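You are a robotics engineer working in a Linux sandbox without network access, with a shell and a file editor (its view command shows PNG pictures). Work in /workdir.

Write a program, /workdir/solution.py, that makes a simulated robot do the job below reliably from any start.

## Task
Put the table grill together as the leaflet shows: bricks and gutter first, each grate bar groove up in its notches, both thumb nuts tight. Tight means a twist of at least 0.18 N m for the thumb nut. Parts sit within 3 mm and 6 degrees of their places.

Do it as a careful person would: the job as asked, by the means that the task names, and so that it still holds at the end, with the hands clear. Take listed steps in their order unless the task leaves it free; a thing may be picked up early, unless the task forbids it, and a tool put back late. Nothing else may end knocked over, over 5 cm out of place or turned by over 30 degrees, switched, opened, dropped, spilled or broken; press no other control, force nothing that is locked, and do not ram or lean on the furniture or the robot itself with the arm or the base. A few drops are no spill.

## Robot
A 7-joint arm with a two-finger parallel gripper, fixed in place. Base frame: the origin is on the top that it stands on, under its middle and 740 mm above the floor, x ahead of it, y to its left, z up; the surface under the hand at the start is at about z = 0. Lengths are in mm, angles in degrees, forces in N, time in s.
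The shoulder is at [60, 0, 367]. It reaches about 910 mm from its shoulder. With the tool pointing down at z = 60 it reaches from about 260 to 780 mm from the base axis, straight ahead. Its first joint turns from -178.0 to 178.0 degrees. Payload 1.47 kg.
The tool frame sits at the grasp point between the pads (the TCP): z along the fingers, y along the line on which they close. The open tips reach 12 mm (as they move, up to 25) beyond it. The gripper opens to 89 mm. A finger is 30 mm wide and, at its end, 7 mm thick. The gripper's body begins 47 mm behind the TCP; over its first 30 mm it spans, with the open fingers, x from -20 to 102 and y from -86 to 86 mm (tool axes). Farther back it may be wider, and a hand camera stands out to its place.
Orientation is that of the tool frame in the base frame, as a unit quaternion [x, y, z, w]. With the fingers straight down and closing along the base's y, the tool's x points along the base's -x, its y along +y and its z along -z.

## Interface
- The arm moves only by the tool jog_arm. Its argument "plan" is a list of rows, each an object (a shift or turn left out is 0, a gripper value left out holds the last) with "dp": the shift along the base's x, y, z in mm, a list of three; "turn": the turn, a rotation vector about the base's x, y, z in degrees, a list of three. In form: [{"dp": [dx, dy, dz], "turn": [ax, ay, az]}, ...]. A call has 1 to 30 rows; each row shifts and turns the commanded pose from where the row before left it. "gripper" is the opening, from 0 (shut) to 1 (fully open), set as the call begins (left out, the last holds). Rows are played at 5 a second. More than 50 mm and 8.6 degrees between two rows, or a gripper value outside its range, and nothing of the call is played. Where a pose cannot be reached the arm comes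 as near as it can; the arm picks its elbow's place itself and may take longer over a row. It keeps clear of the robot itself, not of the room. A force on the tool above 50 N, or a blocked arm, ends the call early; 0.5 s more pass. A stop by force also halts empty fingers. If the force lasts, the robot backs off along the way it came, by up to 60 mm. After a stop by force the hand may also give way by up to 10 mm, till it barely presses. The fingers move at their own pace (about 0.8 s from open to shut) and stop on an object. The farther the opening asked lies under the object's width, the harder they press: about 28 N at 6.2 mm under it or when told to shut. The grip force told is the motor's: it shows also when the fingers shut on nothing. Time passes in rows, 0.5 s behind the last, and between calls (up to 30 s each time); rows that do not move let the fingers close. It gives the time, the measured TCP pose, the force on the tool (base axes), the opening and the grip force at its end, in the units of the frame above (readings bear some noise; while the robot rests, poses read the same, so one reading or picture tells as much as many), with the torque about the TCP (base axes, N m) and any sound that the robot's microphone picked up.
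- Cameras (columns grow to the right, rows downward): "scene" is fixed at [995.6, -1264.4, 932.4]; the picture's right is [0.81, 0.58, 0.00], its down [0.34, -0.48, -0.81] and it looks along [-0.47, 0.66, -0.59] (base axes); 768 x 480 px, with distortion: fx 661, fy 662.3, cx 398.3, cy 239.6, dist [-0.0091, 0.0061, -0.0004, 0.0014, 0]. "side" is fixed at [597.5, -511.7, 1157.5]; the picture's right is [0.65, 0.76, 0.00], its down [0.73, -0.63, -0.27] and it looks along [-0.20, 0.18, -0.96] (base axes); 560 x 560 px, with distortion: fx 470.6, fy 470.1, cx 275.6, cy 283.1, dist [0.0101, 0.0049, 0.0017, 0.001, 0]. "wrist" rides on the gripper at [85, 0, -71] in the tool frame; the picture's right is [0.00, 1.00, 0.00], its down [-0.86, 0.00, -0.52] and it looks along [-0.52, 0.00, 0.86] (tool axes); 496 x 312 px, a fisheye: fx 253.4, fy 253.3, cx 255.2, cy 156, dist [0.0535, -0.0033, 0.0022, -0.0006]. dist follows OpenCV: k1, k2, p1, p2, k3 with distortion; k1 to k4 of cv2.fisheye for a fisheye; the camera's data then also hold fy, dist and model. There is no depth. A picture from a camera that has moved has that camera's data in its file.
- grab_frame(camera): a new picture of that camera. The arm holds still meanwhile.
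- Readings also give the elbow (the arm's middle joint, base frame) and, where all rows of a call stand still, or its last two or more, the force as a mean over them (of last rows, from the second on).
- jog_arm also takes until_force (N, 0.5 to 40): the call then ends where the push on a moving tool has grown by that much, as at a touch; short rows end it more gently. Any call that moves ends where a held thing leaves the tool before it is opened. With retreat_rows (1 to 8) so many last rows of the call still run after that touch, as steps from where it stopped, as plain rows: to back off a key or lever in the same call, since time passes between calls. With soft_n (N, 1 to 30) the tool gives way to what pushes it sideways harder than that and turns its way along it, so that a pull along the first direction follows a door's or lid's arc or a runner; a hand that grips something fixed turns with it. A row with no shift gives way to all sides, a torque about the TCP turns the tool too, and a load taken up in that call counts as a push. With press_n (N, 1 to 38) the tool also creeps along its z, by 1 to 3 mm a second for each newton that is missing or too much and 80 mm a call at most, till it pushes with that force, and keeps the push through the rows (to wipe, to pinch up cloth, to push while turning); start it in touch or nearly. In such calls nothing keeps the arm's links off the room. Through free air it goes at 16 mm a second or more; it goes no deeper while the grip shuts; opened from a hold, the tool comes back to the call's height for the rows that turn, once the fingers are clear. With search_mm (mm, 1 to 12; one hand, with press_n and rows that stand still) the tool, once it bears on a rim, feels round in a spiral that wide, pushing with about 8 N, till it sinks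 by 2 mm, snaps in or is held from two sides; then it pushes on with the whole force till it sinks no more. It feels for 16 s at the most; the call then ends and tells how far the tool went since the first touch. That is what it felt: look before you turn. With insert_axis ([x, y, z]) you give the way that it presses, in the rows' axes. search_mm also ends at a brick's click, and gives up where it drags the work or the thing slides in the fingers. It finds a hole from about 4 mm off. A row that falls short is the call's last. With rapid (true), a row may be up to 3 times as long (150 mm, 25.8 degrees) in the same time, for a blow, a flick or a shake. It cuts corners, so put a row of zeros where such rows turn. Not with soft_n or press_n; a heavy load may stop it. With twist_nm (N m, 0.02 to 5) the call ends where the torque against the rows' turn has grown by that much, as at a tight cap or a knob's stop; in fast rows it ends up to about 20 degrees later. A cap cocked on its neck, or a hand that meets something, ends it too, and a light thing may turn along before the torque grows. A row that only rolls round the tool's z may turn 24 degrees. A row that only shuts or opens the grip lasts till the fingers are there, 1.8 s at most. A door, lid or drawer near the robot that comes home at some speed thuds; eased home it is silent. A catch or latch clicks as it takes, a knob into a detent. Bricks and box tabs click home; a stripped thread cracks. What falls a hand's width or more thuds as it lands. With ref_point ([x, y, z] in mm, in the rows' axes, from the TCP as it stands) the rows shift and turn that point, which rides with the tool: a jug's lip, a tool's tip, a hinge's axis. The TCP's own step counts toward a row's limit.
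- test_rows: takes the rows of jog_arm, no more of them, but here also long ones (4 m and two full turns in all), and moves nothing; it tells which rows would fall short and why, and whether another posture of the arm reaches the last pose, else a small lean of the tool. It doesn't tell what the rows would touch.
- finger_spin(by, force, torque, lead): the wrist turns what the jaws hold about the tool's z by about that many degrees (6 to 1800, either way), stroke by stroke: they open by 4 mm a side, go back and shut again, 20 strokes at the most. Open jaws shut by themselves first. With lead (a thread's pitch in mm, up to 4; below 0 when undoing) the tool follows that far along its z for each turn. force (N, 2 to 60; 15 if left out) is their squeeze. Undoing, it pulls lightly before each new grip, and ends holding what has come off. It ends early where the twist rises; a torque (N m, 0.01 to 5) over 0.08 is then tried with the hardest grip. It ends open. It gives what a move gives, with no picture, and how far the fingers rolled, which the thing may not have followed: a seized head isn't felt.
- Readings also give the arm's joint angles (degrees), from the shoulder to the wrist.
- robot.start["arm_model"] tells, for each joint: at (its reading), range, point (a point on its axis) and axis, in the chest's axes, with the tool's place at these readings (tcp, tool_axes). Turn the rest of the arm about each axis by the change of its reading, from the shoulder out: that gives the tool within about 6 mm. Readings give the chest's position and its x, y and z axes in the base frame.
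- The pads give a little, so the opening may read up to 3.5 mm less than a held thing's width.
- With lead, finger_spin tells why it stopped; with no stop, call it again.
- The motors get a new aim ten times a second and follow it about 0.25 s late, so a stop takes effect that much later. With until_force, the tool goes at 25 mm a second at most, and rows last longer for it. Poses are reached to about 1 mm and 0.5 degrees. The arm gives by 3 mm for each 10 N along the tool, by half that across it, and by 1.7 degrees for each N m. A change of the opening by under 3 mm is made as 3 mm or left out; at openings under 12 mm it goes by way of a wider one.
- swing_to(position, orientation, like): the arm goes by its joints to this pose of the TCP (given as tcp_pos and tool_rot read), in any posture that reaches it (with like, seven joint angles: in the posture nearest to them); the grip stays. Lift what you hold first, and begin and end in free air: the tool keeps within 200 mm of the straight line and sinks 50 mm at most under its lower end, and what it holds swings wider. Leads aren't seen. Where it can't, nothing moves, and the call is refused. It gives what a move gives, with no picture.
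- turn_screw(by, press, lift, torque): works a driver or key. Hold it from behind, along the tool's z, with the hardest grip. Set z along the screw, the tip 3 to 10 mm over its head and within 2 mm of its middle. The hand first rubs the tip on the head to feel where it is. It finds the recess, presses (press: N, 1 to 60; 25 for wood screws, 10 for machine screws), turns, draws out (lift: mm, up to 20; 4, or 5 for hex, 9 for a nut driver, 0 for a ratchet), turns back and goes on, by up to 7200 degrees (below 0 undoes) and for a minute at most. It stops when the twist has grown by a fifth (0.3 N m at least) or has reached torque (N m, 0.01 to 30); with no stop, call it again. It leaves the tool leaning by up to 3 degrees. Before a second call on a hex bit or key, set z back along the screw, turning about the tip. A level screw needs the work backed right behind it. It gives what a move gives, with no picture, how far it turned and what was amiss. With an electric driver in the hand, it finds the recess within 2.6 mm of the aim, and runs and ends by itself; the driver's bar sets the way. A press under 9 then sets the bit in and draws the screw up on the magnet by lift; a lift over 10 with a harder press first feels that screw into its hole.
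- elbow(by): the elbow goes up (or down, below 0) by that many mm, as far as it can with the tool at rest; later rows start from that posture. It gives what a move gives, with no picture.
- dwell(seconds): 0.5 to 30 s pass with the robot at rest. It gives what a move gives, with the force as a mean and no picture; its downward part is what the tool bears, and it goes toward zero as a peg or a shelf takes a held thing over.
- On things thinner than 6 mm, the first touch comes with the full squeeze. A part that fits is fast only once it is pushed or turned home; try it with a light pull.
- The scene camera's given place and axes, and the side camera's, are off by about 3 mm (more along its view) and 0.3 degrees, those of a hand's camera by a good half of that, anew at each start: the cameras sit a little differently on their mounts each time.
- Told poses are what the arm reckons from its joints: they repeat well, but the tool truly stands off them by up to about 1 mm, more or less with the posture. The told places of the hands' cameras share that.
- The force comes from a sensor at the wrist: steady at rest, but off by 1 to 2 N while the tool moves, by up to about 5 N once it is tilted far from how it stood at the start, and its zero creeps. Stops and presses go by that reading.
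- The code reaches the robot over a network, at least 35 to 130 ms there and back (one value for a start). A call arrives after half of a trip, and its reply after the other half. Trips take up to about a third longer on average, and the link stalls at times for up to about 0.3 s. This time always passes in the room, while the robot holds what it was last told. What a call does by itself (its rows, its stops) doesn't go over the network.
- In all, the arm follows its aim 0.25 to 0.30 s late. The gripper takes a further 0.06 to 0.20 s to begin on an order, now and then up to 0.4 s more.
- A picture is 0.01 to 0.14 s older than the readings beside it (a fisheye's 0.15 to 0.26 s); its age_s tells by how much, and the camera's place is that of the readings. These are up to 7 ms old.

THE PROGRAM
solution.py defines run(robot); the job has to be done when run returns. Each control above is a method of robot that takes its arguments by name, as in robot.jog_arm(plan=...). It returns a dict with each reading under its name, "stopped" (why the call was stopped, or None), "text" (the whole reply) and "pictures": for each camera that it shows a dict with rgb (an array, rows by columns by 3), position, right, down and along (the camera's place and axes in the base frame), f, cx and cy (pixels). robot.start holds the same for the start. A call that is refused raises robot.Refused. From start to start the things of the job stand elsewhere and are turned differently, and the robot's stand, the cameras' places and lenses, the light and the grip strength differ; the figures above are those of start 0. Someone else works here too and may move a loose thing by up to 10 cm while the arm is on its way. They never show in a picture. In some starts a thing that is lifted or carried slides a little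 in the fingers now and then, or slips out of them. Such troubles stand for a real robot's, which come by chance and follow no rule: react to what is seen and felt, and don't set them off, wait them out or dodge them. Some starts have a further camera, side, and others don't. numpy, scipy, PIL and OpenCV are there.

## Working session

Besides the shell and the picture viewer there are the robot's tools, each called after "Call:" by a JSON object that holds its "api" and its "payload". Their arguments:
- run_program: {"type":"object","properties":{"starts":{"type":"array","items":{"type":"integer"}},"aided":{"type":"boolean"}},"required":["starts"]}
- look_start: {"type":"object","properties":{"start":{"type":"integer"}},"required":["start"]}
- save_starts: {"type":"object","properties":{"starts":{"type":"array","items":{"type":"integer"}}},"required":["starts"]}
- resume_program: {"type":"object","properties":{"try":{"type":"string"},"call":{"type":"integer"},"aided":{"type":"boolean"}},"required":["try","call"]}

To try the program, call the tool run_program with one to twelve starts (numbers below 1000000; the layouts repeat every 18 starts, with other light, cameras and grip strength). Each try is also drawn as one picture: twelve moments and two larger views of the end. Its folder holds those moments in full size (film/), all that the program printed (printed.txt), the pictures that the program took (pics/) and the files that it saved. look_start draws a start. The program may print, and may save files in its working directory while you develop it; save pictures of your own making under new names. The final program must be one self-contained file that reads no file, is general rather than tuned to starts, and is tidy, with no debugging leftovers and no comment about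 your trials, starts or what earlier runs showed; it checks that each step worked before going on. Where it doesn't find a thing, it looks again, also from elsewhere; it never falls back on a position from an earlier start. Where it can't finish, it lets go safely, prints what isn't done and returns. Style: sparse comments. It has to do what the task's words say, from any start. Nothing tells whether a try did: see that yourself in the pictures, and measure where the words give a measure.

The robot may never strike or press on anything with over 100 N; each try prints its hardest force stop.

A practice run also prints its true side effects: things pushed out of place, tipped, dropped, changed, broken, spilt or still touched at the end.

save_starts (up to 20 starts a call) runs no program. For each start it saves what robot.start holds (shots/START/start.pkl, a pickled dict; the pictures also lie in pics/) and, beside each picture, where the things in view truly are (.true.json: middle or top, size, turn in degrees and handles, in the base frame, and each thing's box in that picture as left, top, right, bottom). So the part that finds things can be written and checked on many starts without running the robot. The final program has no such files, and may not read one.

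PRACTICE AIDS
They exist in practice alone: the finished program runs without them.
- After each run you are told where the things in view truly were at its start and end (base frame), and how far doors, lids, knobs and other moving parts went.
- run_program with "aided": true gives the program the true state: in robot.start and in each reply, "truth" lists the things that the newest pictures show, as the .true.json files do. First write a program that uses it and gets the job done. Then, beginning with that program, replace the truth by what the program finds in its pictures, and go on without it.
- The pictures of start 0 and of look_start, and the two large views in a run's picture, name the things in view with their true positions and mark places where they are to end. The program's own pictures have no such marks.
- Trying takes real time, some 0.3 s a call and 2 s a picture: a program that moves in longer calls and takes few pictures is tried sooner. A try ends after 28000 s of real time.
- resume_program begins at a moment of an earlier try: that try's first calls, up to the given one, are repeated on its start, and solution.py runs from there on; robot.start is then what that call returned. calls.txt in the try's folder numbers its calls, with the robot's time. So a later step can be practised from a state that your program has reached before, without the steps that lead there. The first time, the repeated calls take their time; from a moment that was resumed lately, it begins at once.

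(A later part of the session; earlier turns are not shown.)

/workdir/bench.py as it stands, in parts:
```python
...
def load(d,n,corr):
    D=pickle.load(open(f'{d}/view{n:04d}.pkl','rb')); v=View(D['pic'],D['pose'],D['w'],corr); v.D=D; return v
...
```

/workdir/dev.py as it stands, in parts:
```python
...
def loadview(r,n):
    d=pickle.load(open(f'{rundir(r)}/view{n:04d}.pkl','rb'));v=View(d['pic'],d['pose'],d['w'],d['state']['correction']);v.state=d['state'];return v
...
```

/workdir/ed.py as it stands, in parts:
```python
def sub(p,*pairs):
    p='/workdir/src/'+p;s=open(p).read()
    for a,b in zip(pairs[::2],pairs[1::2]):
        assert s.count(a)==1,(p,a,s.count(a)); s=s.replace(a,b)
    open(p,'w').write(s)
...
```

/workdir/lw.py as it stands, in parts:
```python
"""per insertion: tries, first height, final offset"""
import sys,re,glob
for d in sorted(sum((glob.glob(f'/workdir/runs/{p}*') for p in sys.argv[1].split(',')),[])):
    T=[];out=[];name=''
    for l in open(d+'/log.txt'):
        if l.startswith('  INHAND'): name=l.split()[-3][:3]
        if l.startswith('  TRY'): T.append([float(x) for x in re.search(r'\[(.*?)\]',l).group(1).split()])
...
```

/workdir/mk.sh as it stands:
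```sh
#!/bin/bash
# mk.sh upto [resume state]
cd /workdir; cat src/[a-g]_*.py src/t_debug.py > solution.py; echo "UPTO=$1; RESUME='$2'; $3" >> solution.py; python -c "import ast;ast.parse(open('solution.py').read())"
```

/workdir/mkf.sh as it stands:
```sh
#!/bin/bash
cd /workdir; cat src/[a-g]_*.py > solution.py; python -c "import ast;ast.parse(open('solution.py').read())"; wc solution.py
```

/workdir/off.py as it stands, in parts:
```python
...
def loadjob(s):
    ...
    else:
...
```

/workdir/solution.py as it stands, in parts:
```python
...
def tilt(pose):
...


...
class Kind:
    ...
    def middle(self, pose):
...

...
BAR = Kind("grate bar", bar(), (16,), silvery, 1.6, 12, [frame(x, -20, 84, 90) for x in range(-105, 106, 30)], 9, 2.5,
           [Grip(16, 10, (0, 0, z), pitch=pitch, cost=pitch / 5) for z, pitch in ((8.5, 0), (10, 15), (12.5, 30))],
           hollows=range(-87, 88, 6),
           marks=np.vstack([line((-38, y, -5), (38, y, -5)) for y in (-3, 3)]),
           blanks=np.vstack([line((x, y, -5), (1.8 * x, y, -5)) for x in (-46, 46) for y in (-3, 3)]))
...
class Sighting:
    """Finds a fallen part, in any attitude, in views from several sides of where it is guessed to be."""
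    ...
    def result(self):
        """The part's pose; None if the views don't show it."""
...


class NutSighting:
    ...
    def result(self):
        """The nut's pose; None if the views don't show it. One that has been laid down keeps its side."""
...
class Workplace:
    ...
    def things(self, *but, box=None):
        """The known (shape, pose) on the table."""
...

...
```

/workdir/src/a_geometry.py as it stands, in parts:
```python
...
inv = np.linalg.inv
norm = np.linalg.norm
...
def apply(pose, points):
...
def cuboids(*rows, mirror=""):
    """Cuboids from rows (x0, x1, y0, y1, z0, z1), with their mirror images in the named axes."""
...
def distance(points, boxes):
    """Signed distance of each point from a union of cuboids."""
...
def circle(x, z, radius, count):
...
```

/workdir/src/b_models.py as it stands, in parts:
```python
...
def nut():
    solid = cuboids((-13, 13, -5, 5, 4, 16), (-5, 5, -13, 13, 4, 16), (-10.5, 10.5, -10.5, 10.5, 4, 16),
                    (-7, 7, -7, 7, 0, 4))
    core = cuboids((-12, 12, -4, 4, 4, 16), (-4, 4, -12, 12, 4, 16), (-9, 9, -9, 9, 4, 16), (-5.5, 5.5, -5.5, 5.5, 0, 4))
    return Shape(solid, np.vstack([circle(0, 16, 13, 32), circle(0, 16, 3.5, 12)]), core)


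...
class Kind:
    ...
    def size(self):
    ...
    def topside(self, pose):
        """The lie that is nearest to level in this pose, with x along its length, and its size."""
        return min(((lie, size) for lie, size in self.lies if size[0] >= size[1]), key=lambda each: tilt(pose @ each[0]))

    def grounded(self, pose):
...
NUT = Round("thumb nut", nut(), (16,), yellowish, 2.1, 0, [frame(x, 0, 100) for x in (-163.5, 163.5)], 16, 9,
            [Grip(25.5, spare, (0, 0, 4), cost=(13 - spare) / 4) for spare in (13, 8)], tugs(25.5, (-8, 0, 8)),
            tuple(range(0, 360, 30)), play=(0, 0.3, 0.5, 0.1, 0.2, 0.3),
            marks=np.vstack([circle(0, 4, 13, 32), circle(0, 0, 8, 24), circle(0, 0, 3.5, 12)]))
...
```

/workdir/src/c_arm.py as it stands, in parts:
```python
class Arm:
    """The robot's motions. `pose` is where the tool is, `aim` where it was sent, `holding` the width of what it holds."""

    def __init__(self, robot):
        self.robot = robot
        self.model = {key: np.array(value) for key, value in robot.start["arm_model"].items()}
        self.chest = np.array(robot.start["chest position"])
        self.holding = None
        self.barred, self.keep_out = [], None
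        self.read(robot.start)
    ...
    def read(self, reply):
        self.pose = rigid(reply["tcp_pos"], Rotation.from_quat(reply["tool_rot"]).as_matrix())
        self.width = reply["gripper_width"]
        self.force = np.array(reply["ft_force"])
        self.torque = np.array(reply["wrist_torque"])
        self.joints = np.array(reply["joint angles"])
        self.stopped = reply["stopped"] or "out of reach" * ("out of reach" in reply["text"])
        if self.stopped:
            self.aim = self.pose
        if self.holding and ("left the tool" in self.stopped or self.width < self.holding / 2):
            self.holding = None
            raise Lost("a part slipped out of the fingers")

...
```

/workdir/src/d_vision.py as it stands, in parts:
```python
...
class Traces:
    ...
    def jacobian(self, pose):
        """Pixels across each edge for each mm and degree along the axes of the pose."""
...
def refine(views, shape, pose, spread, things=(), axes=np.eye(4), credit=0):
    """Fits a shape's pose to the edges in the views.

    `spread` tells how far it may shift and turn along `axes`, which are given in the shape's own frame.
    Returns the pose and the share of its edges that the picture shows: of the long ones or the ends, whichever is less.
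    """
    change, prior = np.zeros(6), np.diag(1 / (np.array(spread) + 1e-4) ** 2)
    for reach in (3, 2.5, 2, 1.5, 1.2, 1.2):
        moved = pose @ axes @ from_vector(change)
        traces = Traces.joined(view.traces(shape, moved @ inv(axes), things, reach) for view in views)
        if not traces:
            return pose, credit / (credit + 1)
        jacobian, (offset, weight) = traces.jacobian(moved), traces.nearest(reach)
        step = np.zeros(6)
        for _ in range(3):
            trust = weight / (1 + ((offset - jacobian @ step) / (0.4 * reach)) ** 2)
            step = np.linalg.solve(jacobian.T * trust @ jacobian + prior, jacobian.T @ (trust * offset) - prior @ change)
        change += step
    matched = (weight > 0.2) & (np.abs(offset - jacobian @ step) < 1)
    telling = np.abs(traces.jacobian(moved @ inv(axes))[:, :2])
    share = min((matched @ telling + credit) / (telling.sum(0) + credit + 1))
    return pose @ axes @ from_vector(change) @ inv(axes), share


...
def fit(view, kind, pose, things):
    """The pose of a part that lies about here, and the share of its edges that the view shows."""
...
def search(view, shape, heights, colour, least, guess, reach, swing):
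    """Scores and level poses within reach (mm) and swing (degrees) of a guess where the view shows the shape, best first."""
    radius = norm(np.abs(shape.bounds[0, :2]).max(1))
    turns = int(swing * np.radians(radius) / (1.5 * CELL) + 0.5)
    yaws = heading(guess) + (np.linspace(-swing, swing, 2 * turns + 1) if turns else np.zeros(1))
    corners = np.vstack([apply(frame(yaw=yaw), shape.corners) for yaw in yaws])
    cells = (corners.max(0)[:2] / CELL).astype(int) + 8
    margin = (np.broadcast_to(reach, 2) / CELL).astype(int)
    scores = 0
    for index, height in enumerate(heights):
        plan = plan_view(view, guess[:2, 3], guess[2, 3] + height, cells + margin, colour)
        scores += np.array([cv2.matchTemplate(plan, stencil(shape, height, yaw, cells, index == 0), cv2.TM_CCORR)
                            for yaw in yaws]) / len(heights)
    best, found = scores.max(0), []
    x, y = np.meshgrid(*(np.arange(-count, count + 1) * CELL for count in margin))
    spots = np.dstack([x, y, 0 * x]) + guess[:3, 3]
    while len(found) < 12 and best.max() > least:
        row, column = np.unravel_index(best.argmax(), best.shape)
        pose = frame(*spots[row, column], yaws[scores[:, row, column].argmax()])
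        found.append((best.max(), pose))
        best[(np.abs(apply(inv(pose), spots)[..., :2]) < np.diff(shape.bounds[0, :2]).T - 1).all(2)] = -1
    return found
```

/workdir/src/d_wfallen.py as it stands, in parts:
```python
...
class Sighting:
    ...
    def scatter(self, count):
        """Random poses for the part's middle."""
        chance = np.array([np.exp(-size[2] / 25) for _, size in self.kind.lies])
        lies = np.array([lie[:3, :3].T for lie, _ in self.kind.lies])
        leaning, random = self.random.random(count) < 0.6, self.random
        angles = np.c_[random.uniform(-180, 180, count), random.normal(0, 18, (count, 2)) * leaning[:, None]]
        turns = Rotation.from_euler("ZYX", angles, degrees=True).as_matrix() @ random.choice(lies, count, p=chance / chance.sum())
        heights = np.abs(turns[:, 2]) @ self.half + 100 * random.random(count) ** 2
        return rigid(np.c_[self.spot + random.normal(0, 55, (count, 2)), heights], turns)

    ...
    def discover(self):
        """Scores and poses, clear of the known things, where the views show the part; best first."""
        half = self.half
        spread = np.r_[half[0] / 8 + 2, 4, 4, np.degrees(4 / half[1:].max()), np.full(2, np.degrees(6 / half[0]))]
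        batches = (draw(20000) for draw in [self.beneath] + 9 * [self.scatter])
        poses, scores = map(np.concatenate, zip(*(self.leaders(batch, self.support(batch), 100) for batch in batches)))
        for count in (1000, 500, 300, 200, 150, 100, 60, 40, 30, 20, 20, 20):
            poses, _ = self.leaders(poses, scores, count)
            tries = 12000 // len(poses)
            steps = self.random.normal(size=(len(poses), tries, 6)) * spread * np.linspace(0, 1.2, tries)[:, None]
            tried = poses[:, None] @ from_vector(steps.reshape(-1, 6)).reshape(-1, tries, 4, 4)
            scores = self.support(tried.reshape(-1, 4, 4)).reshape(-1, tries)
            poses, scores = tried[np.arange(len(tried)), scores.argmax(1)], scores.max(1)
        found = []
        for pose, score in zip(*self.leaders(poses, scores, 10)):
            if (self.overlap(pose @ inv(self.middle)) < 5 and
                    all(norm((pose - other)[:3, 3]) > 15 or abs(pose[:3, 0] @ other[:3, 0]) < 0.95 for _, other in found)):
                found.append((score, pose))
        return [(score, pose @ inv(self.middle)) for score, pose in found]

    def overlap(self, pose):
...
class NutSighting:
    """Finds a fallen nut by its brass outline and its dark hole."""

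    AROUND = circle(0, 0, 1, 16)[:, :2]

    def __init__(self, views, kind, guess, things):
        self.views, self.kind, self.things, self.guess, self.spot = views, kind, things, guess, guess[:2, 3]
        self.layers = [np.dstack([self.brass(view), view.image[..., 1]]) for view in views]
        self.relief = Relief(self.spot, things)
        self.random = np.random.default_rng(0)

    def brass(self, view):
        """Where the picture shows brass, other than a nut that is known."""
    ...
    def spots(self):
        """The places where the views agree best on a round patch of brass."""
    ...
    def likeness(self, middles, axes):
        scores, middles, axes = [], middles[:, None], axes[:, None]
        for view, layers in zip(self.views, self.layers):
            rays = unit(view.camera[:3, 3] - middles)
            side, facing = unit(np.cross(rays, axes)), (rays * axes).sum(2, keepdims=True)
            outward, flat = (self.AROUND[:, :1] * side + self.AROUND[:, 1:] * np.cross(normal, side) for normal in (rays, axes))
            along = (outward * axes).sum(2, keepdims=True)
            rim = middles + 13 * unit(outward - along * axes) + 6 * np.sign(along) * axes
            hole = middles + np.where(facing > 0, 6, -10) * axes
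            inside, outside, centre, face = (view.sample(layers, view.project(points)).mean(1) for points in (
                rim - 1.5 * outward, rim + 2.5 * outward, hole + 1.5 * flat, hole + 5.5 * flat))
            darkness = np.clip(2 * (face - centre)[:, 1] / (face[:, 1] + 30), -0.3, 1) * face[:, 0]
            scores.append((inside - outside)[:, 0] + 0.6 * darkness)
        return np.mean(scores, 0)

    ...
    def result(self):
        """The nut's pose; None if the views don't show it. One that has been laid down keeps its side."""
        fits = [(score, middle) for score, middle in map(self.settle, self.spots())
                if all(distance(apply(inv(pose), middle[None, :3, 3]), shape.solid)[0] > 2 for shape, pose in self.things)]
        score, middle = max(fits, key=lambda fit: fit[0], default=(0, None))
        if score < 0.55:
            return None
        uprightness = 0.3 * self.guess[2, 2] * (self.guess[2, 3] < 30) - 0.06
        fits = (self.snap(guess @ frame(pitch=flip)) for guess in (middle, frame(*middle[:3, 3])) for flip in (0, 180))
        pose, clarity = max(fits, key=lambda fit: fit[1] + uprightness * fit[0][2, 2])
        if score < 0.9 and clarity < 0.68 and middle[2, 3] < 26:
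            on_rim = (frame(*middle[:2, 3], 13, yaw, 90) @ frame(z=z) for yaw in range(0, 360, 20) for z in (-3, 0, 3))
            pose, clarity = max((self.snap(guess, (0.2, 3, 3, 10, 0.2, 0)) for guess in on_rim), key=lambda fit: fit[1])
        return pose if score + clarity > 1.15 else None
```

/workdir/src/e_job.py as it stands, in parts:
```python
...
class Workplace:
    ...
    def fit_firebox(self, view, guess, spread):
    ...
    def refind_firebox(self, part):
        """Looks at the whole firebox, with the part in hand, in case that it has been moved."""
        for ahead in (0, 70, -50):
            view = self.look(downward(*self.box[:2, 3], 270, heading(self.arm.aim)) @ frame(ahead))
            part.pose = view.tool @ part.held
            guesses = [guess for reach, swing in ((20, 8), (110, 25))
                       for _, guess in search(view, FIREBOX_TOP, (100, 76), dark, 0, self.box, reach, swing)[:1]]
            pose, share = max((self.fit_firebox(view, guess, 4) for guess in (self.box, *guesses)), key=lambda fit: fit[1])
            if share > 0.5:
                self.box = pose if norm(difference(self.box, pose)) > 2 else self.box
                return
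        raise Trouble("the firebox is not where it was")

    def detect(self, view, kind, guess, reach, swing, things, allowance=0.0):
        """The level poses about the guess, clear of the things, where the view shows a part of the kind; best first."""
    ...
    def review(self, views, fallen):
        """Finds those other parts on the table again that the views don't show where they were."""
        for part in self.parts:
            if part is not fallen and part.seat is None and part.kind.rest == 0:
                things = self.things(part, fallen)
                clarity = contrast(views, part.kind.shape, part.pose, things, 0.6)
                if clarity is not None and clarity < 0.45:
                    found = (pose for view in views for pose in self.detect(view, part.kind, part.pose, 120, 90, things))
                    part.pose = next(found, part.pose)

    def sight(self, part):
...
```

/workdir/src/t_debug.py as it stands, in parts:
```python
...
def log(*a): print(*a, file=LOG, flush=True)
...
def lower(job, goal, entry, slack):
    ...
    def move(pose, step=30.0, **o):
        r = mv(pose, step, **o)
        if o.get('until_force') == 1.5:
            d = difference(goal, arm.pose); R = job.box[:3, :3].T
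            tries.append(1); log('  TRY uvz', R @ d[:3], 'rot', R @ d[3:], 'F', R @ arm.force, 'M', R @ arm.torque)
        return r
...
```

```bash
cd /workdir; python lw.py 045,046 2; sed -n '/DONE fat gutter/,/DONE notched/p' runs/046_start76/log.txt | grep -vE "^    #" | awk '/TRY/{if(n++<2)print; next} /LOWER/{n=0} {print}' | cut -c1-150
```

```text
045_60 rai3(z16>-0.3,0.2,6.0) rai8(z22>0.2,0.7,1.8)
045_61 fir5(z6>-1.4,0.1,-0.9) rai14(z24>-0.1,-1.1,1.8) bar65(z9>0.4,-1.4,4.2) bar3(z7>-0.1,-0.2,0.4) bar53!(z4>0.3,-0.1,9.0)
045_62 fir3(z6>-0.1,-0.3,-0.9) shi26(z34>3.8,-0.2,3.2) nut4(z16>-0.8,-0.8,6.8)
045_63 rai3(z22>-0.3,0.3,0.7) nut5(z15>0.3,0.7,6.3)
045_64
045_65
045_66
045_67 shi4(z30>-0.5,-0.7,0.2)
045_68 fir5(z6>0.6,0.1,-0.8) fir3(z7>0.1,0.1,-0.9) gut77!(z22>1.3,0.7,18.7) gut9(z13>0.9,-0.0,2.5) rai60!(z20>-0.4,0.8,23.0) rai6(z20>0.2,1.0,-0.5) rai5(z21>-0.1,1.2,1.7) bar9(z3>-0.1,0.9,2.4) bar53(z3>0.6,0.3,2.8) bar4(z7>0.4,-1.2,0.1) nut10(z15>0.7,1.4,5.6) nut4(z16>-1.0,-0.2,6.8)
045_69 fir5(z6>0.6,0.2,-1.5) rai6(z21>0.8,0.7,0.6) bar3(z6>-0.2,-0.4,-0.2) shi5(z35>0.7,-0.4,0.3) nut9(z16>0.6,-0.9,6.7) nut4(z16>-0.9,-0.5,6.9)
046_70 bar53(z3>1.5,-0.1,3.2) bar7(z7>0.4,0.4,2.0) bar10(z9>-0.2,-2.0,2.5) shi10(z37>1.2,-0.2,2.7) nut3(z16>0.5,0.7,7.1)
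046_71 gut3(z12>-0.9,-0.3,0.3) rai3(z22>0.1,0.4,0.6) rai6(z23>0.2,0.5,0.7) bar53(z3>-0.2,-0.4,3.2) bar3(z6>0.1,0.5,-0.0) bar4(z7>0.6,-0.9,0.3) bar53(z3>0.1,0.6,2.7) nut3(z16>-0.6,0.4,7.1)
046_72 rai5(z21>0.2,-0.8,-0.2) shi153!(z35>8.8,-0.2,17.5)
046_73 fir5(z6>0.9,0.3,-0.9) shi5(z35>0.9,0.5,0.1) han4(z32>0.3,-0.3,0.2)
046_74 gut25(z12>0.6,1.5,-0.1) rai5(z21>-0.5,1.7,-0.8) rai5(z21>0.1,0.8,-0.5) nut6(z16>-0.9,0.8,6.5)
046_75 gut4(z12>-0.9,0.4,-0.3) nut6(z16>-1.4,0.6,6.4)
046_76 gut14(z10>1.4,-0.6,4.7) rai68!(z21>-0.7,-0.4,31.9) bar14(z4>0.4,1.4,2.3) bar53!(z6>0.1,1.1,9.4) bar3(z6>0.6,-0.4,0.1) bar3(z7>0.2,-0.1,0.4) bar3(z6>0.1,-0.1,-0.1) bar59(z9>1.2,-1.1,2.6) bar12(z6>1.0,-1.1,0.2) shi5(z35>0.8,0.1,0.4)
046_77 rai5(z21>0.1,1.5,-0.9) rai3(z21>-0.6,-0.0,-0.2) bar53(z4>0.4,0.6,3.0) nut6(z16>-1.1,0.6,6.7)
046_78 fir5(z5>0.5,-0.1,-0.8) rai11(z22>0.9,0.8,3.6) rai23(z22>0.9,-0.1,4.8) bar3(z6>0.0,0.0,0.4) bar3(z6>0.1,0.1,-0.1) bar3(z6>-0.3,-0.0,0.2) bar7(z6>0.2,0.3,0.2) bar4(z6>0.5,-0.9,-0.1) shi5(z34>1.2,-0.0,0.7) han6(z39>-0.6,-1.6,0.4) nut19(z17>1.5,-0.3,6.6) nut9(z17>-1.2,0.4,6.5)
046_79 gut38(z10>3.3,0.7,-2.2) bar53(z4>-0.2,0.6,3.2) bar7(z3>-0.4,-0.5,2.4)
DONE fat gutter call 154 real 286
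  plan notched rail grip 0 take psi 94 give psi 5
  LOOK 158 aim error [-0.36  0.01  0.08  0.    0.   -0.12]
  search notched rail [0.83 0.61 0.4  0.37 0.31 0.29 0.21 0.18 0.13 0.1 ]
  refine notched rail share 0.80 change [ 0.25 -0.08  0.   -0.    0.    0.  ] at [362.02 -66.17   6.  ] 3.61
  refine notched rail share 0.52 change [ 0.16 -0.02  0.    0.   -0.   -0.04] at [361.93 -60.12   6.  ] 3.56
  refine notched rail share 0.39 change [ 0.07 -1.17 -0.   -0.    0.    0.08] at [361.8  -55.28   6.  ] -1.65
  refine notched rail share 0.37 change [ 0.28  0.44 -0.   -0.    0.    1.36] at [362.04 -71.67   6.  ] 0.96
  refine notched rail share 0.25 change [-1.48  1.44  0.   -0.   -0.    2.52] at [362.4  -76.56   6.  ] -1.87
  refine notched rail share 0.29 change [ 1.13  0.07  0.   -0.    0.    0.57] at [362.85 -47.81   6.  ] 12.17
  refine notched rail share 0.12 change [-0.49  1.48 -0.   -0.    0.   -0.74] at [340.99 -80.76   6.  ] 10.87
  refine notched rail share 0.18 change [ 2.7   1.82 -0.    0.    0.   -0.82] at [364.04 -81.78   6.  ] 10.79
  refine notched rail share 0.21 change [ 0.53  0.99  0.    0.   -0.   -1.1 ] at [346.37 -45.16   6.  ] -5.50
  refine notched rail share 0.06 change [-1.92  1.08 -0.    0.    0.   -0.12] at [375.78 -85.15   6.  ] 3.49
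  LOOK 161 aim error [-0.32  0.07 -0.82  0.01 -0.16 -0.12]
  refine notched rail share 0.82 change [ 0.02 -0.24  0.   -0.    0.   -0.13] at [362.06 -66.41   6.  ] 3.48
  THERE notched rail True
  HELD True
  LOOK 168 aim error [-0.18 -0.19 -0.04  0.14 -0.11  0.03]
  refine notched rail share 0.65 change [-0.    0.28  0.21 -0.16 -0.04 -0.26] at [ 358.9  -291.71  154.79] -85.04
  INHAND notched rail 0 lifted
  refine box share 0.70 change [-0.05  0.58  0.   -0.    0.   -0.  ] at [ 293.64 -296.64   -0.03] 94.67
  TRY uvz [ 0.12 -0.14 20.61] rot [ 0.03 -0.09 -0.05] F [ 0.27 -0.42 -2.5 ] M [0.04 0.03 0.08]
  TRY uvz [ 0.13  0.06 19.91] rot [ 0.02 -0.2  -0.05] F [ 0.09 -0.11 -2.2 ] M [ 0.05 -0.02  0.07]
  LOWER False 68
  TRY uvz [-0.03 -0.36 24.49] rot [-0.08 -0.05 -0.27] F [ 0.38 -0.23 -2.4 ] M [0.03 0.06 0.  ]
  TRY uvz [-0.18  0.25 24.19] rot [ 0.    0.03 -0.1 ] F [ 0.07 -0.41 -1.9 ] M [0.08 0.02 0.  ]
  LOWER False 62
PUT BACK
  plan notched rail grip 0 take psi 94 give psi 5
  LOOK 565 aim error [-0.52 -0.03 -0.12 -0.09  0.4  -0.12]
  search notched rail [0.8  0.62 0.39 0.36 0.3  0.29 0.17 0.16 0.09]
  refine notched rail share 0.79 change [-0.27  0.31  0.   -0.    0.   -0.03] at [361.73 -65.88   6.  ] 3.58
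  refine notched rail share 0.39 change [ 0.08  0.34  0.    0.    0.   -0.06] at [362.08 -59.82   6.  ] 3.54
  refine notched rail share 0.38 change [-0.12 -1.88 -0.   -0.   -0.   -0.64] at [360.2  -56.04   6.  ] 8.30
  refine notched rail share 0.35 change [ 0.42  0.43  0.   -0.    0.    1.07] at [362.44 -71.74   6.  ] 0.68
  refine notched rail share 0.27 change [ 1.83  1.   -0.   -0.    0.   -1.84] at [363.61 -76.82   6.  ] 9.77
  refine notched rail share 0.24 change [-0.35  0.66  0.   -0.    0.    0.56] at [361.55 -47.59   6.  ] 12.16
  refine notched rail share 0.17 change [ 2.42  1.82 -0.    0.    0.   -0.58] at [364.03 -81.9    6.  ] 11.03
  refine notched rail share 0.26 change [ 2.14 -0.77 -0.    0.    0.   -1.45] at [346.1 -47.1   6. ] -5.84
  refine notched rail share 0.05 change [-2.58  1.41  0.    0.    0.    1.04] at [375.39 -84.87   6.  ] 3.31
  LOOK 568 aim error [ 0.17 -0.62 -0.82 -0.08 -0.08 -0.09]
  refine notched rail share 0.77 change [ 0.05 -0.35  0.   -0.   -0.    0.02] at [361.81 -66.22   6.  ] 3.60
  THERE notched rail True
  HELD True
  LOOK 575 aim error [-0.27 -0.27  0.06  0.13  0.01  0.03]
  refine notched rail share 0.64 change [ 0.    0.31 -0.21 -0.01 -0.02 -0.21] at [ 358.73 -291.73  155.31] -85.09
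  INHAND notched rail 0 lifted
  refine box share 0.71 change [ 0.04  0.48  0.    0.    0.   -0.05] at [ 293.73 -296.54   -0.03] 94.62
  TRY uvz [0.6  0.32 0.34] rot [ 0.03  0.11 -0.06] F [-0.04 -0.5  -2.7 ] M [ 0.08  0.01 -0.01]
  LOWER True 1
  LOOK 585 aim error [-0.56  0.27 -0.13 -0.11  0.02 -0.17]
  refine notched rail share 0.83 change [-0.08 -0.34  0.21 -0.09 -0.03 -0.22] at [ 358.65 -291.17   64.19] -85.55
  SEATED True
DONE notched rail call 585 real 1086
```

```bash
cd /workdir; cat > tq.py <<'E'
import sys,re
for a in sys.argv[1:]:
    r=a.replace('_','_start');T=[];W=[]
    for l in open(f'runs/{r}/log.txt'):
        if l.startswith('  INHAND'): name=l.split()[-3]
        if l.startswith('    #'): w=re.search(r' w=([\d.]+)',l).group(1);n=l.split()[0]
        if l.startswith('  TRY'): T.append([float(x) for x in re.search(r'\[(.*?)\]',l).group(1).split()]);W.append(w)
        if l.startswith('  LOWER'):
            if 'False' in l: print(a,name,n,W[0],W[-1],' '.join(f'{t[2]:.0f}' for t in T))
            T=[];W=[]
E
python tq.py 045_61 045_68 046_72 046_76; grep -n "#16[5-9] \|#17[0-9] " runs/046_start76/log.txt | cut -c1-170
```

```text
045_61 bar #781 16.1 16.1 4 4 4 6 4 6 4 7 7 10 10 6 4 7 4 6 7 3 6 10 10 10 10 10 10 10 8 10 11 7 6 9 11 11 8 9 11 10 11 10 11 10 8 6 6 10 6 8 11 11 10 9 9
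045_68 gutter #410 2.7 2.7 22 22 21 23 22 21 22 21 21 23 21 23 23 21 22 21 21 23 21 20 23 20 23 23 20 20 20 21 20 20 20 20 20 19 19 20 19 19 20 19 20 19 20 20 19 19 19 19 19 19 19 19 19 21 18 18 21 18 18 18 18 20 18 19 20 18 21 23 18 19 22 22 24 18 21 23 19
045_68 rail #928 72.3 72.3 20 21 22 20 19 21 20 11 11 11 11 11 13 9 12 15 15 19 11 14 12 13 13 15 18 22 21 20 22 20 21 22 25 29 23 25 21 21 20 21 24 26 21 24 21 21 21 24 21 21 21 24 26 30 33 21 21 21 21 23
046_72 shield #989 8.0 8.0 35 34 34 34 34 34 33 33 33 33 33 33 33 32 32 32 32 32 32 32 32 31 32 31 31 31 30 31 32 31 31 30 30 31 30 30 30 29 29 29 29 28 29 28 28 29 28 28 27 28 28 27 29 27 27 27 28 26 26 26 26 26 26 25 25 25 25 25 24 24 24 24 24 23 23 23 23 23 22 23 22 22 22 22 22 22 21 22 21 21 21 20 20 20 20 20 20 19 20 19 18 18 18 18 17 18 17 17 17 17 17 17 16 17 17 17 17 17 17 16 17 17 16 17 17 16 17 18 17 17 17 17 17 17 17 17 17 17 17 17 19 17 19 17 18 17 19 18 18 19 18 21 18
046_72 shield #1150 8.0 8.0 16 14 14 14 13 14 14 15 14 13 16 16 16 16 13 16 16 15 14 16 13 16 16 14 16 13 14 16 13 14 16 16 16 15 16 16 16 16 13 16 16 15 16 14 15 16 15 16 15 15 15 14 15
046_76 rail #370 72.3 72.9 21 20 20 22 20 22 20 21 22 21 20 21 21 22 21 13 13 13 12 15 12 12 15 13 15 13 12 15 12 15 13 15 12 14 13 15 19 21 24 26 28 31 27 13 14 13 13 14 17 18 18 19 22 15 13 14 15 17 13 16 20 21 24 26 26 27 29 32
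046_76 rail #557 72.9 72.9 24 24 24 24 24 24 24 24 24 21 22 21 23 23 23 21 22 23 23 23 22 24 24 21 22 22 23 24 21 23 23 23 21 23 23 23 22 22 23 23 23 22 22 23 21 23 23 23 22 22 22 23 23 23 23 23 23 22 21 23 22 23
046_76 bar #851 15.8 15.8 6 5 5 5 5 5 4 4 4 6 4 4 6 4 4 4 4 6 6 4 6 7 4 6 4 6 7 10 10 10 7 10 12 10 7 11 10 10 8 9 11 11 10 10 10 12 7 8 11 11 11 10 9
326:    #165 t=267.5 jog_arm 5 {} p=[361.3, -66.1, 193.2] w=72.3/27.8 F=[0.4, 0.2, -2.5] M=[-0.04, 0.05, -0.01] J=[ -20  -18    8  160    4   38 -109] 
328:    #166 t=269.5 swing_to 0 {} p=[358.7, -291.8, 193.5] w=72.3/27.5 F=[0.1, 0.4, -2.9] M=[-0.06, 0.03, 0.0] J=[-41   3  -4 138   0  39 -49] 
329:    #167 t=270.6 jog_arm 2 {} p=[358.9, -291.4, 193.6] w=72.3/27.3 F=[0.3, 0.3, -2.7] M=[-0.05, 0.04, 0.0] 
334:    #169 t=272.0 jog_arm 2 {} p=[358.8, -291.0, 144.6] w=72.3/27.8 F=[0.2, 0.4, -3.0] M=[-0.06, 0.05, 0.0] 
335:    #170 t=273.7 jog_arm 5 {'until_force': 2} p=[358.2, -290.7, 132.4] w=72.3/27.7 F=[0.2, 0.2, -2.5] M=[-0.03, 0.04, 0.0] 
336:    #171 t=277.1 jog_arm 30 {'until_force': 1.5} p=[358.6, -290.9, 123.4] w=72.3/27.6 F=[0.4, 0.3, -2.5] M=[-0.03, 0.04, 0.08] stopped in row 14: the force on the too
338:    #172 t=277.9 jog_arm 1 {} p=[358.1, -290.3, 126.1] w=72.3/27.4 F=[0.4, 0.1, -2.6] M=[-0.02, 0.06, -0.01] 
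339:    #173 t=279.9 jog_arm 30 {'until_force': 1.5} p=[358.4, -290.9, 122.7] w=72.3/27.8 F=[0.1, 0.1, -2.2] M=[0.02, 0.05, 0.07] stopped in row 7: the force on the tool 
341:    #174 t=280.8 jog_arm 1 {} p=[358.3, -290.7, 125.7] w=72.3/27.7 F=[0.2, 0.3, -2.8] M=[-0.06, 0.03, 0.0] 
342:    #175 t=281.8 jog_arm 1 {'until_force': 3} p=[358.7, -291.6, 125.9] w=72.3/27.7 F=[0.3, 0.4, -2.8] M=[-0.06, 0.05, 0.0] 
343:    #176 t=283.8 jog_arm 30 {'until_force': 1.5} p=[358.3, -290.9, 123.2] w=72.3/27.5 F=[-0.1, 0.5, -2.4] M=[-0.05, 0.02, 0.04] stopped in row 6: the force on the too
345:    #177 t=284.7 jog_arm 1 {} p=[358.2, -291.0, 125.6] w=72.3/27.9 F=[0.3, 0.5, -2.8] M=[-0.08, 0.06, 0.0] 
346:    #178 t=285.5 jog_arm 1 {'until_force': 3} p=[359.2, -290.6, 126.1] w=72.3/28.2 F=[0.2, 0.3, -2.5] M=[-0.06, 0.04, -0.01] 
347:    #179 t=287.2 jog_arm 30 {'until_force': 1.5} p=[359.4, -291.0, 124.3] w=72.3/28.2 F=[0.1, 0.3, -2.8] M=[-0.05, 0.02, -0.01] stopped in row 5: the force on the too
```

```bash
cd /workdir; ls runs/046_start79 | grep state | head -20 | tr '\n' ' '; grep -n "FELL" runs/046_start76/log.txt; sed -n '1350,1354p' runs/046_start76/calls.txt | cut -c1-120; ./mk.sh 7 /workdir/runs/046_start76/state1352.pkl ''
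```

```text
state0024.pkl state0047.pkl state0070.pkl state0093.pkl state0226.pkl state0252.pkl state0276.pkl state0299.pkl state0477.pkl state0500.pkl state0523.pkl state0563.pkl state0586.pkl state0611.pkl state0622.pkl state0876.pkl state1015.pkl state1243.pkl state1360.pkl state1455.pkl 1524:FELL 969 grate bar from [ 342. -605.   12.]
2093:FELL 1352 thumb nut from [ 487. -218.   24.]
1350 2043.8 s jog_arm
1351 2045.5 s jog_arm
1352 2046.8 s jog_arm
1353 2048.5 s jog_arm
1354 2050.1 s swing_to
```

Call:
{"api": "resume_program", "payload": {"try": "046_start76", "call": 1352}}

```text
start 76: the program ran to its end; ended at 2731 s after 208 calls; force stops 0; side effects: none; picture: runs/047_start76/film.png
truly, at the start (base frame, mm): grill firebox middle [314.0, -294.0, 58.0], turned 95.0 degrees; firebrick middle [532.0, -466.0, 11.0], turned 178.0 degrees; firebrick middle [505.0, -376.0, 11.0], turned 168.0 degrees; firebrick middle [499.0, -281.0, 11.0], turned 175.0 degrees; fat gutter middle [338.0, 99.0, 11.0], turned -179.0 degrees; notched rail middle [362.0, -65.0, 20.0], turned -176.0 degrees; notched rail middle [359.0, -21.0, 20.0], turned -176.0 degrees; wind shield middle [356.0, 25.0, 50.0], turned -176.0 degrees; grate bar middle [520.0, -638.0, 18.0], turned 169.0 degrees; grate bar middle [485.0, -632.0, 18.0], turned 169.0 degrees; grate bar middle [449.0, -625.0, 18.0], turned 169.0 degrees; grate bar middle [414.0, -618.0, 18.0], turned 169.0 degrees; grate bar middle [379.0, -612.0, 18.0], turned 169.0 degrees; grate bar middle [343.0, -605.0, 18.0], turned 169.0 degrees; grate bar middle [308.0, -598.0, 18.0], turned 169.0 degrees; grate bar middle [272.0, -592.0, 18.0], turned 169.0 degrees
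truly, at the end (base frame, mm): grill firebox middle [314.0, -294.0, 58.0], turned 95.0 degrees; firebrick middle [294.0, -297.0, 40.0], turned 95.0 degrees; firebrick middle [300.0, -375.0, 40.0], turned -85.0 degrees; firebrick middle [288.0, -217.0, 40.0], turned 95.0 degrees; fat gutter middle [410.0, -287.0, 57.0], turned -85.0 degrees; notched rail middle [359.0, -290.0, 79.0], turned 95.0 degrees; notched rail middle [269.0, -297.0, 79.0], turned 95.0 degrees; wind shield middle [206.0, -304.0, 109.0], turned 95.0 degrees; grate bar middle [322.0, -398.0, 90.0], turned 94.0 degrees; grate bar middle [320.0, -369.0, 90.0], turned 95.0 degrees; grate bar middle [319.0, -338.0, 90.0], turned 95.0 degrees; grate bar middle [316.0, -309.0, 90.0], turned 95.0 degrees; grate bar middle [314.0, -279.0, 90.0], turned 95.0 degrees; grate bar middle [311.0, -249.0, 90.0], turned 95.0 degrees; grate bar middle [308.0, -219.0, 90.0], turned -85.0 degrees; grate bar middle [306.0, -189.0, 90.0], turned -85.0 degrees
[0, 0, 0, 0, 0, 0, 0]
```

```bash
cd /workdir; python dr.py 047; grep -E "TEXT|LOWER" runs/047_start76/log.txt | cut -c1-110 | tail -12; sed -n '773,776p' runs/046_start79/calls.txt; python - <<'E'
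import pickle,numpy as np
exec(open('/workdir/off.py').read())
d=pickle.load(open('runs/046_start79/drop0784.pkl','rb'));v=loadview('046_start79',778)
s=dict(v.state,fallen=d['part']);w=loadview('046_start79',765)
L=open('runs/046_start79/log.txt').read().split('\n')
print(*[l[:120] for l in L if l.startswith(('    #774 ','    #775 ','    #776 '))],sep='\n')
s['aim']=None
pickle.dump(s,open('/tmp/s.pkl','wb'))
E
```

```text
047_start76
  ok  1352:nut S(485,-227,13,t90) S <slip> S S z-1 T T S(496,-255,8,t0) S z6
  ok  <slip> 1499:nut S(478,-168,8,t0) S z7
failed, ok [0, 2]
  LOWER True 1
  LOWER True 1
  LOWER True 1
    TEXT None
    TEXT None
    TEXT the twist at the wrist rose to the torque asked for
  LOWER True 5
    TEXT None
    TEXT None
    TEXT the twist at the wrist rose to the torque asked for
773 1265.8 s jog_arm
774 1267.8 s jog_arm
775 1269.5 s jog_arm
776 1271.3 s swing_to
    #774 t=1267.8 jog_arm 8 {'until_force': 9} p=[463.7, -51.3, 75.7] w=0.0/23.1 F=[-0.6, 1.0, -0.7] M=[-0.07, -0.07, -0
    #775 t=1269.5 jog_arm 3 {'gripper': 0.13513513513513514} p=[463.6, -51.1, 75.7] w=12.2/0.1 F=[-0.8, 1.2, -0.7] M=[-0
    #776 t=1271.3 swing_to 0 {} p=[350.2, -61.2, 204.1] w=12.2/0.0 F=[-0.5, 0.7, -0.6] M=[-0.07, -0.09, -0.03] J=[ -22  
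```

```bash
cd /workdir; cat > t.py <<'E'
exec(open('/workdir/off.py').read())
r='046_start79'
for n in (784,1761):
    d=pickle.load(open(f'runs/{r}/drop{n:04d}.pkl','rb'));V=[loadview(r,k) for k in d['views']]
    job=loadjob(V[0].state);part=job.parts[d['part']];job.review(V,part)
    p=Sighting(V,BAR,d['fell'],job.things(part)+job.racks).result()
    print(n,p is not None and (BAR.middle(p).round(),round(tilt(p))))
E
python t.py; ./mkf.sh; awk 'length>120{print FILENAME":"FNR": "length}' src/[a-g]_*.py; python - <<'E'
import ast,re,collections
s=open('/workdir/solution.py').read();t=ast.parse(s)
defs=[n.name for n in ast.walk(t) if isinstance(n,(ast.FunctionDef,ast.ClassDef))]+[x.id for n in t.body if isinstance(n,ast.Assign) for x in n.targets if isinstance(x,ast.Name)]
print([d for d in defs if len(re.findall(r'\b'+d+r'\b',s))<2])
attrs=collections.Counter((n.attr,type(n.ctx).__name__) for n in ast.walk(t) if isinstance(n,ast.Attribute))
print([a for (a,c) in attrs if c=='Store' and (a,'Load') not in attrs])
for f in ast.walk(t):
    if isinstance(f,ast.FunctionDef):
        st={n.id for n in ast.walk(f) if isinstance(n,ast.Name) and isinstance(n.ctx,ast.Store)}|{a.arg for a in f.args.args}
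        ld={n.id for n in ast.walk(f) if isinstance(n,ast.Name) and isinstance(n.ctx,ast.Load)}
        if st-ld-{'_','self'}: print(f.name,st-ld-{'_','self'})
E
```

```text
784 (array([484., -10.,   8.]), 80)
1761 (array([484., -10.,   7.]), 84)
 1901 12291 97758 solution.py
src/b_models.py:64: 121
src/b_models.py:199: 121
src/c_arm.py:4: 122
src/d_vision.py:112: 121
src/d_vision.py:204: 125
src/d_wfallen.py:120: 130
src/d_wfallen.py:164: 123
src/d_wfallen.py:248: 128
src/d_wfallen.py:284: 123
src/e_job.py:145: 123
src/e_job.py:190: 121
['run']
['force', 'torque']
yellowish {'red'}
golden {'red'}
dark {'red', 'green'}
silvery {'green'}
```

```bash
cd /workdir; python - <<'E'
from ed import *
sub('b_models.py',
"""    core = cuboids((-12, 12, -4, 4, 4, 16), (-4, 4, -12, 12, 4, 16), (-9, 9, -9, 9, 4, 16), (-5.5, 5.5, -5.5, 5.5, 0, 4))
""","""    core = cuboids((-12, 12, -4, 4, 4, 16), (-4, 4, -12, 12, 4, 16), (-9, 9, -9, 9, 4, 16),
                   (-5.5, 5.5, -5.5, 5.5, 0, 4))
""",
"""        return min(((lie, size) for lie, size in self.lies if size[0] >= size[1]), key=lambda each: tilt(pose @ each[0]))
""","""        lengthwise = [(lie, size) for lie, size in self.lies if size[0] >= size[1]]
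        return min(lengthwise, key=lambda each: tilt(pose @ each[0]))
""")
sub('c_arm.py',
'''"""The robot's motions. `pose` is where the tool is, `aim` where it was sent, `holding` the width of what it holds."""''',
'''"""The robot's motions. `pose` is where the tool is, `aim` where it was sent, `holding` the width it grips."""''',
"""        self.force = np.array(reply["ft_force"])
        self.torque = np.array(reply["wrist_torque"])
""","")
sub('t_debug.py',"R @ arm.force, 'M', R @ arm.torque","R @ arm.robot.last['ft_force'], 'M', R @ arm.robot.last['wrist_torque']")
sub('d_vision.py',
"""            step = np.linalg.solve(jacobian.T * trust @ jacobian + prior, jacobian.T @ (trust * offset) - prior @ change)
""","""            weighted = jacobian.T * trust
            step = np.linalg.solve(weighted @ jacobian + prior, weighted @ offset - prior @ change)
""",
'''"""Scores and level poses within reach (mm) and swing (degrees) of a guess where the view shows the shape, best first."""''',
'''"""Scores and level poses where the view shows the shape, within reach (mm) and swing (degrees); best first."""''')
sub('d_wfallen.py',
"""        turns = Rotation.from_euler("ZYX", angles, degrees=True).as_matrix() @ random.choice(lies, count, p=chance / chance.sum())
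""","""        stances = random.choice(lies, count, p=chance / chance.sum())
        turns = Rotation.from_euler("ZYX", angles, degrees=True).as_matrix() @ stances
""",
"""            if (self.overlap(pose @ inv(self.middle)) < 5 and
                    all(norm((pose - other)[:3, 3]) > 15 or abs(pose[:3, 0] @ other[:3, 0]) < 0.95 for _, other in found)):
""","""            new = all(norm((pose - other)[:3, 3]) > 15 or abs(pose[:3, 0] @ other[:3, 0]) < 0.95 for _, other in found)
            if new and self.overlap(pose @ inv(self.middle)) < 5:
""",
"""            outward, flat = (self.AROUND[:, :1] * side + self.AROUND[:, 1:] * np.cross(normal, side) for normal in (rays, axes))
""","""            outward, flat = (self.COS * side + self.SIN * np.cross(normal, side) for normal in (rays, axes))
""",
"    AROUND = circle(0, 0, 1, 16)[:, :2]\n","    COS, SIN = np.hsplit(circle(0, 0, 1, 16)[:, :2], 2)\n",
"""        fits = [(score, middle) for score, middle in map(self.settle, self.spots())
                if all(distance(apply(inv(pose), middle[None, :3, 3]), shape.solid)[0] > 2 for shape, pose in self.things)]
""","""        fits = [(score, middle) for score, middle in map(self.settle, self.spots())
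                if all(distance(apply(inv(at), middle[None, :3, 3]), shape.solid)[0] > 2 for shape, at in self.things)]
""")
sub('e_job.py',
"""            pose, share = max((self.fit_firebox(view, guess, 4) for guess in (self.box, *guesses)), key=lambda fit: fit[1])
""","""            fits = [self.fit_firebox(view, guess, 4) for guess in (self.box, *guesses)]
            pose, share = max(fits, key=lambda fit: fit[1])
""",
"""                    found = (pose for view in views for pose in self.detect(view, part.kind, part.pose, 120, 90, things))
                    part.pose = next(found, part.pose)
""","""                    found = (self.detect(view, part.kind, part.pose, 120, 90, things) for view in views)
                    part.pose = next(itertools.chain.from_iterable(found), part.pose)
""")
E
awk 'length>120{print FILENAME":"FNR": "length}' src/[a-g]_*.py; grep -n "arm.force\|arm.torque" src/*.py | cut -c1-80; python t.py; python - <<'E'
exec(open('/workdir/off.py').read())
r='046_start76';d=pickle.load(open(f'runs/{r}/drop1362.pkl','rb'));V=[loadview(r,k) for k in d['views']]
job=loadjob(V[0].state);part=job.parts[d['part']];t0=time.time();print(NUT.middle(NutSighting(V,NUT,d['fell'],job.things(part)+job.racks).result()),time.time()-t0)
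E
./mk.sh 7 '' ''
```

```text
src/p_drag.py:17:        arm.wait(5, press_n=force); print('F', arm.force, arm.p
src/p_drag.py:20:            r = robot.jog_arm(plan=[{'dp': (d / 12).tolist()}] 
src/x1.py:5:        arm.move(rigid(start[:3,3]+f*ch[:3],from_vector(f*ch)[:3,:3]
784 (array([484., -10.,   8.]), 80)
1761 (array([484., -10.,   7.]), 84)
[ 485.53 -226.19   12.85] 7.87367582321167
```

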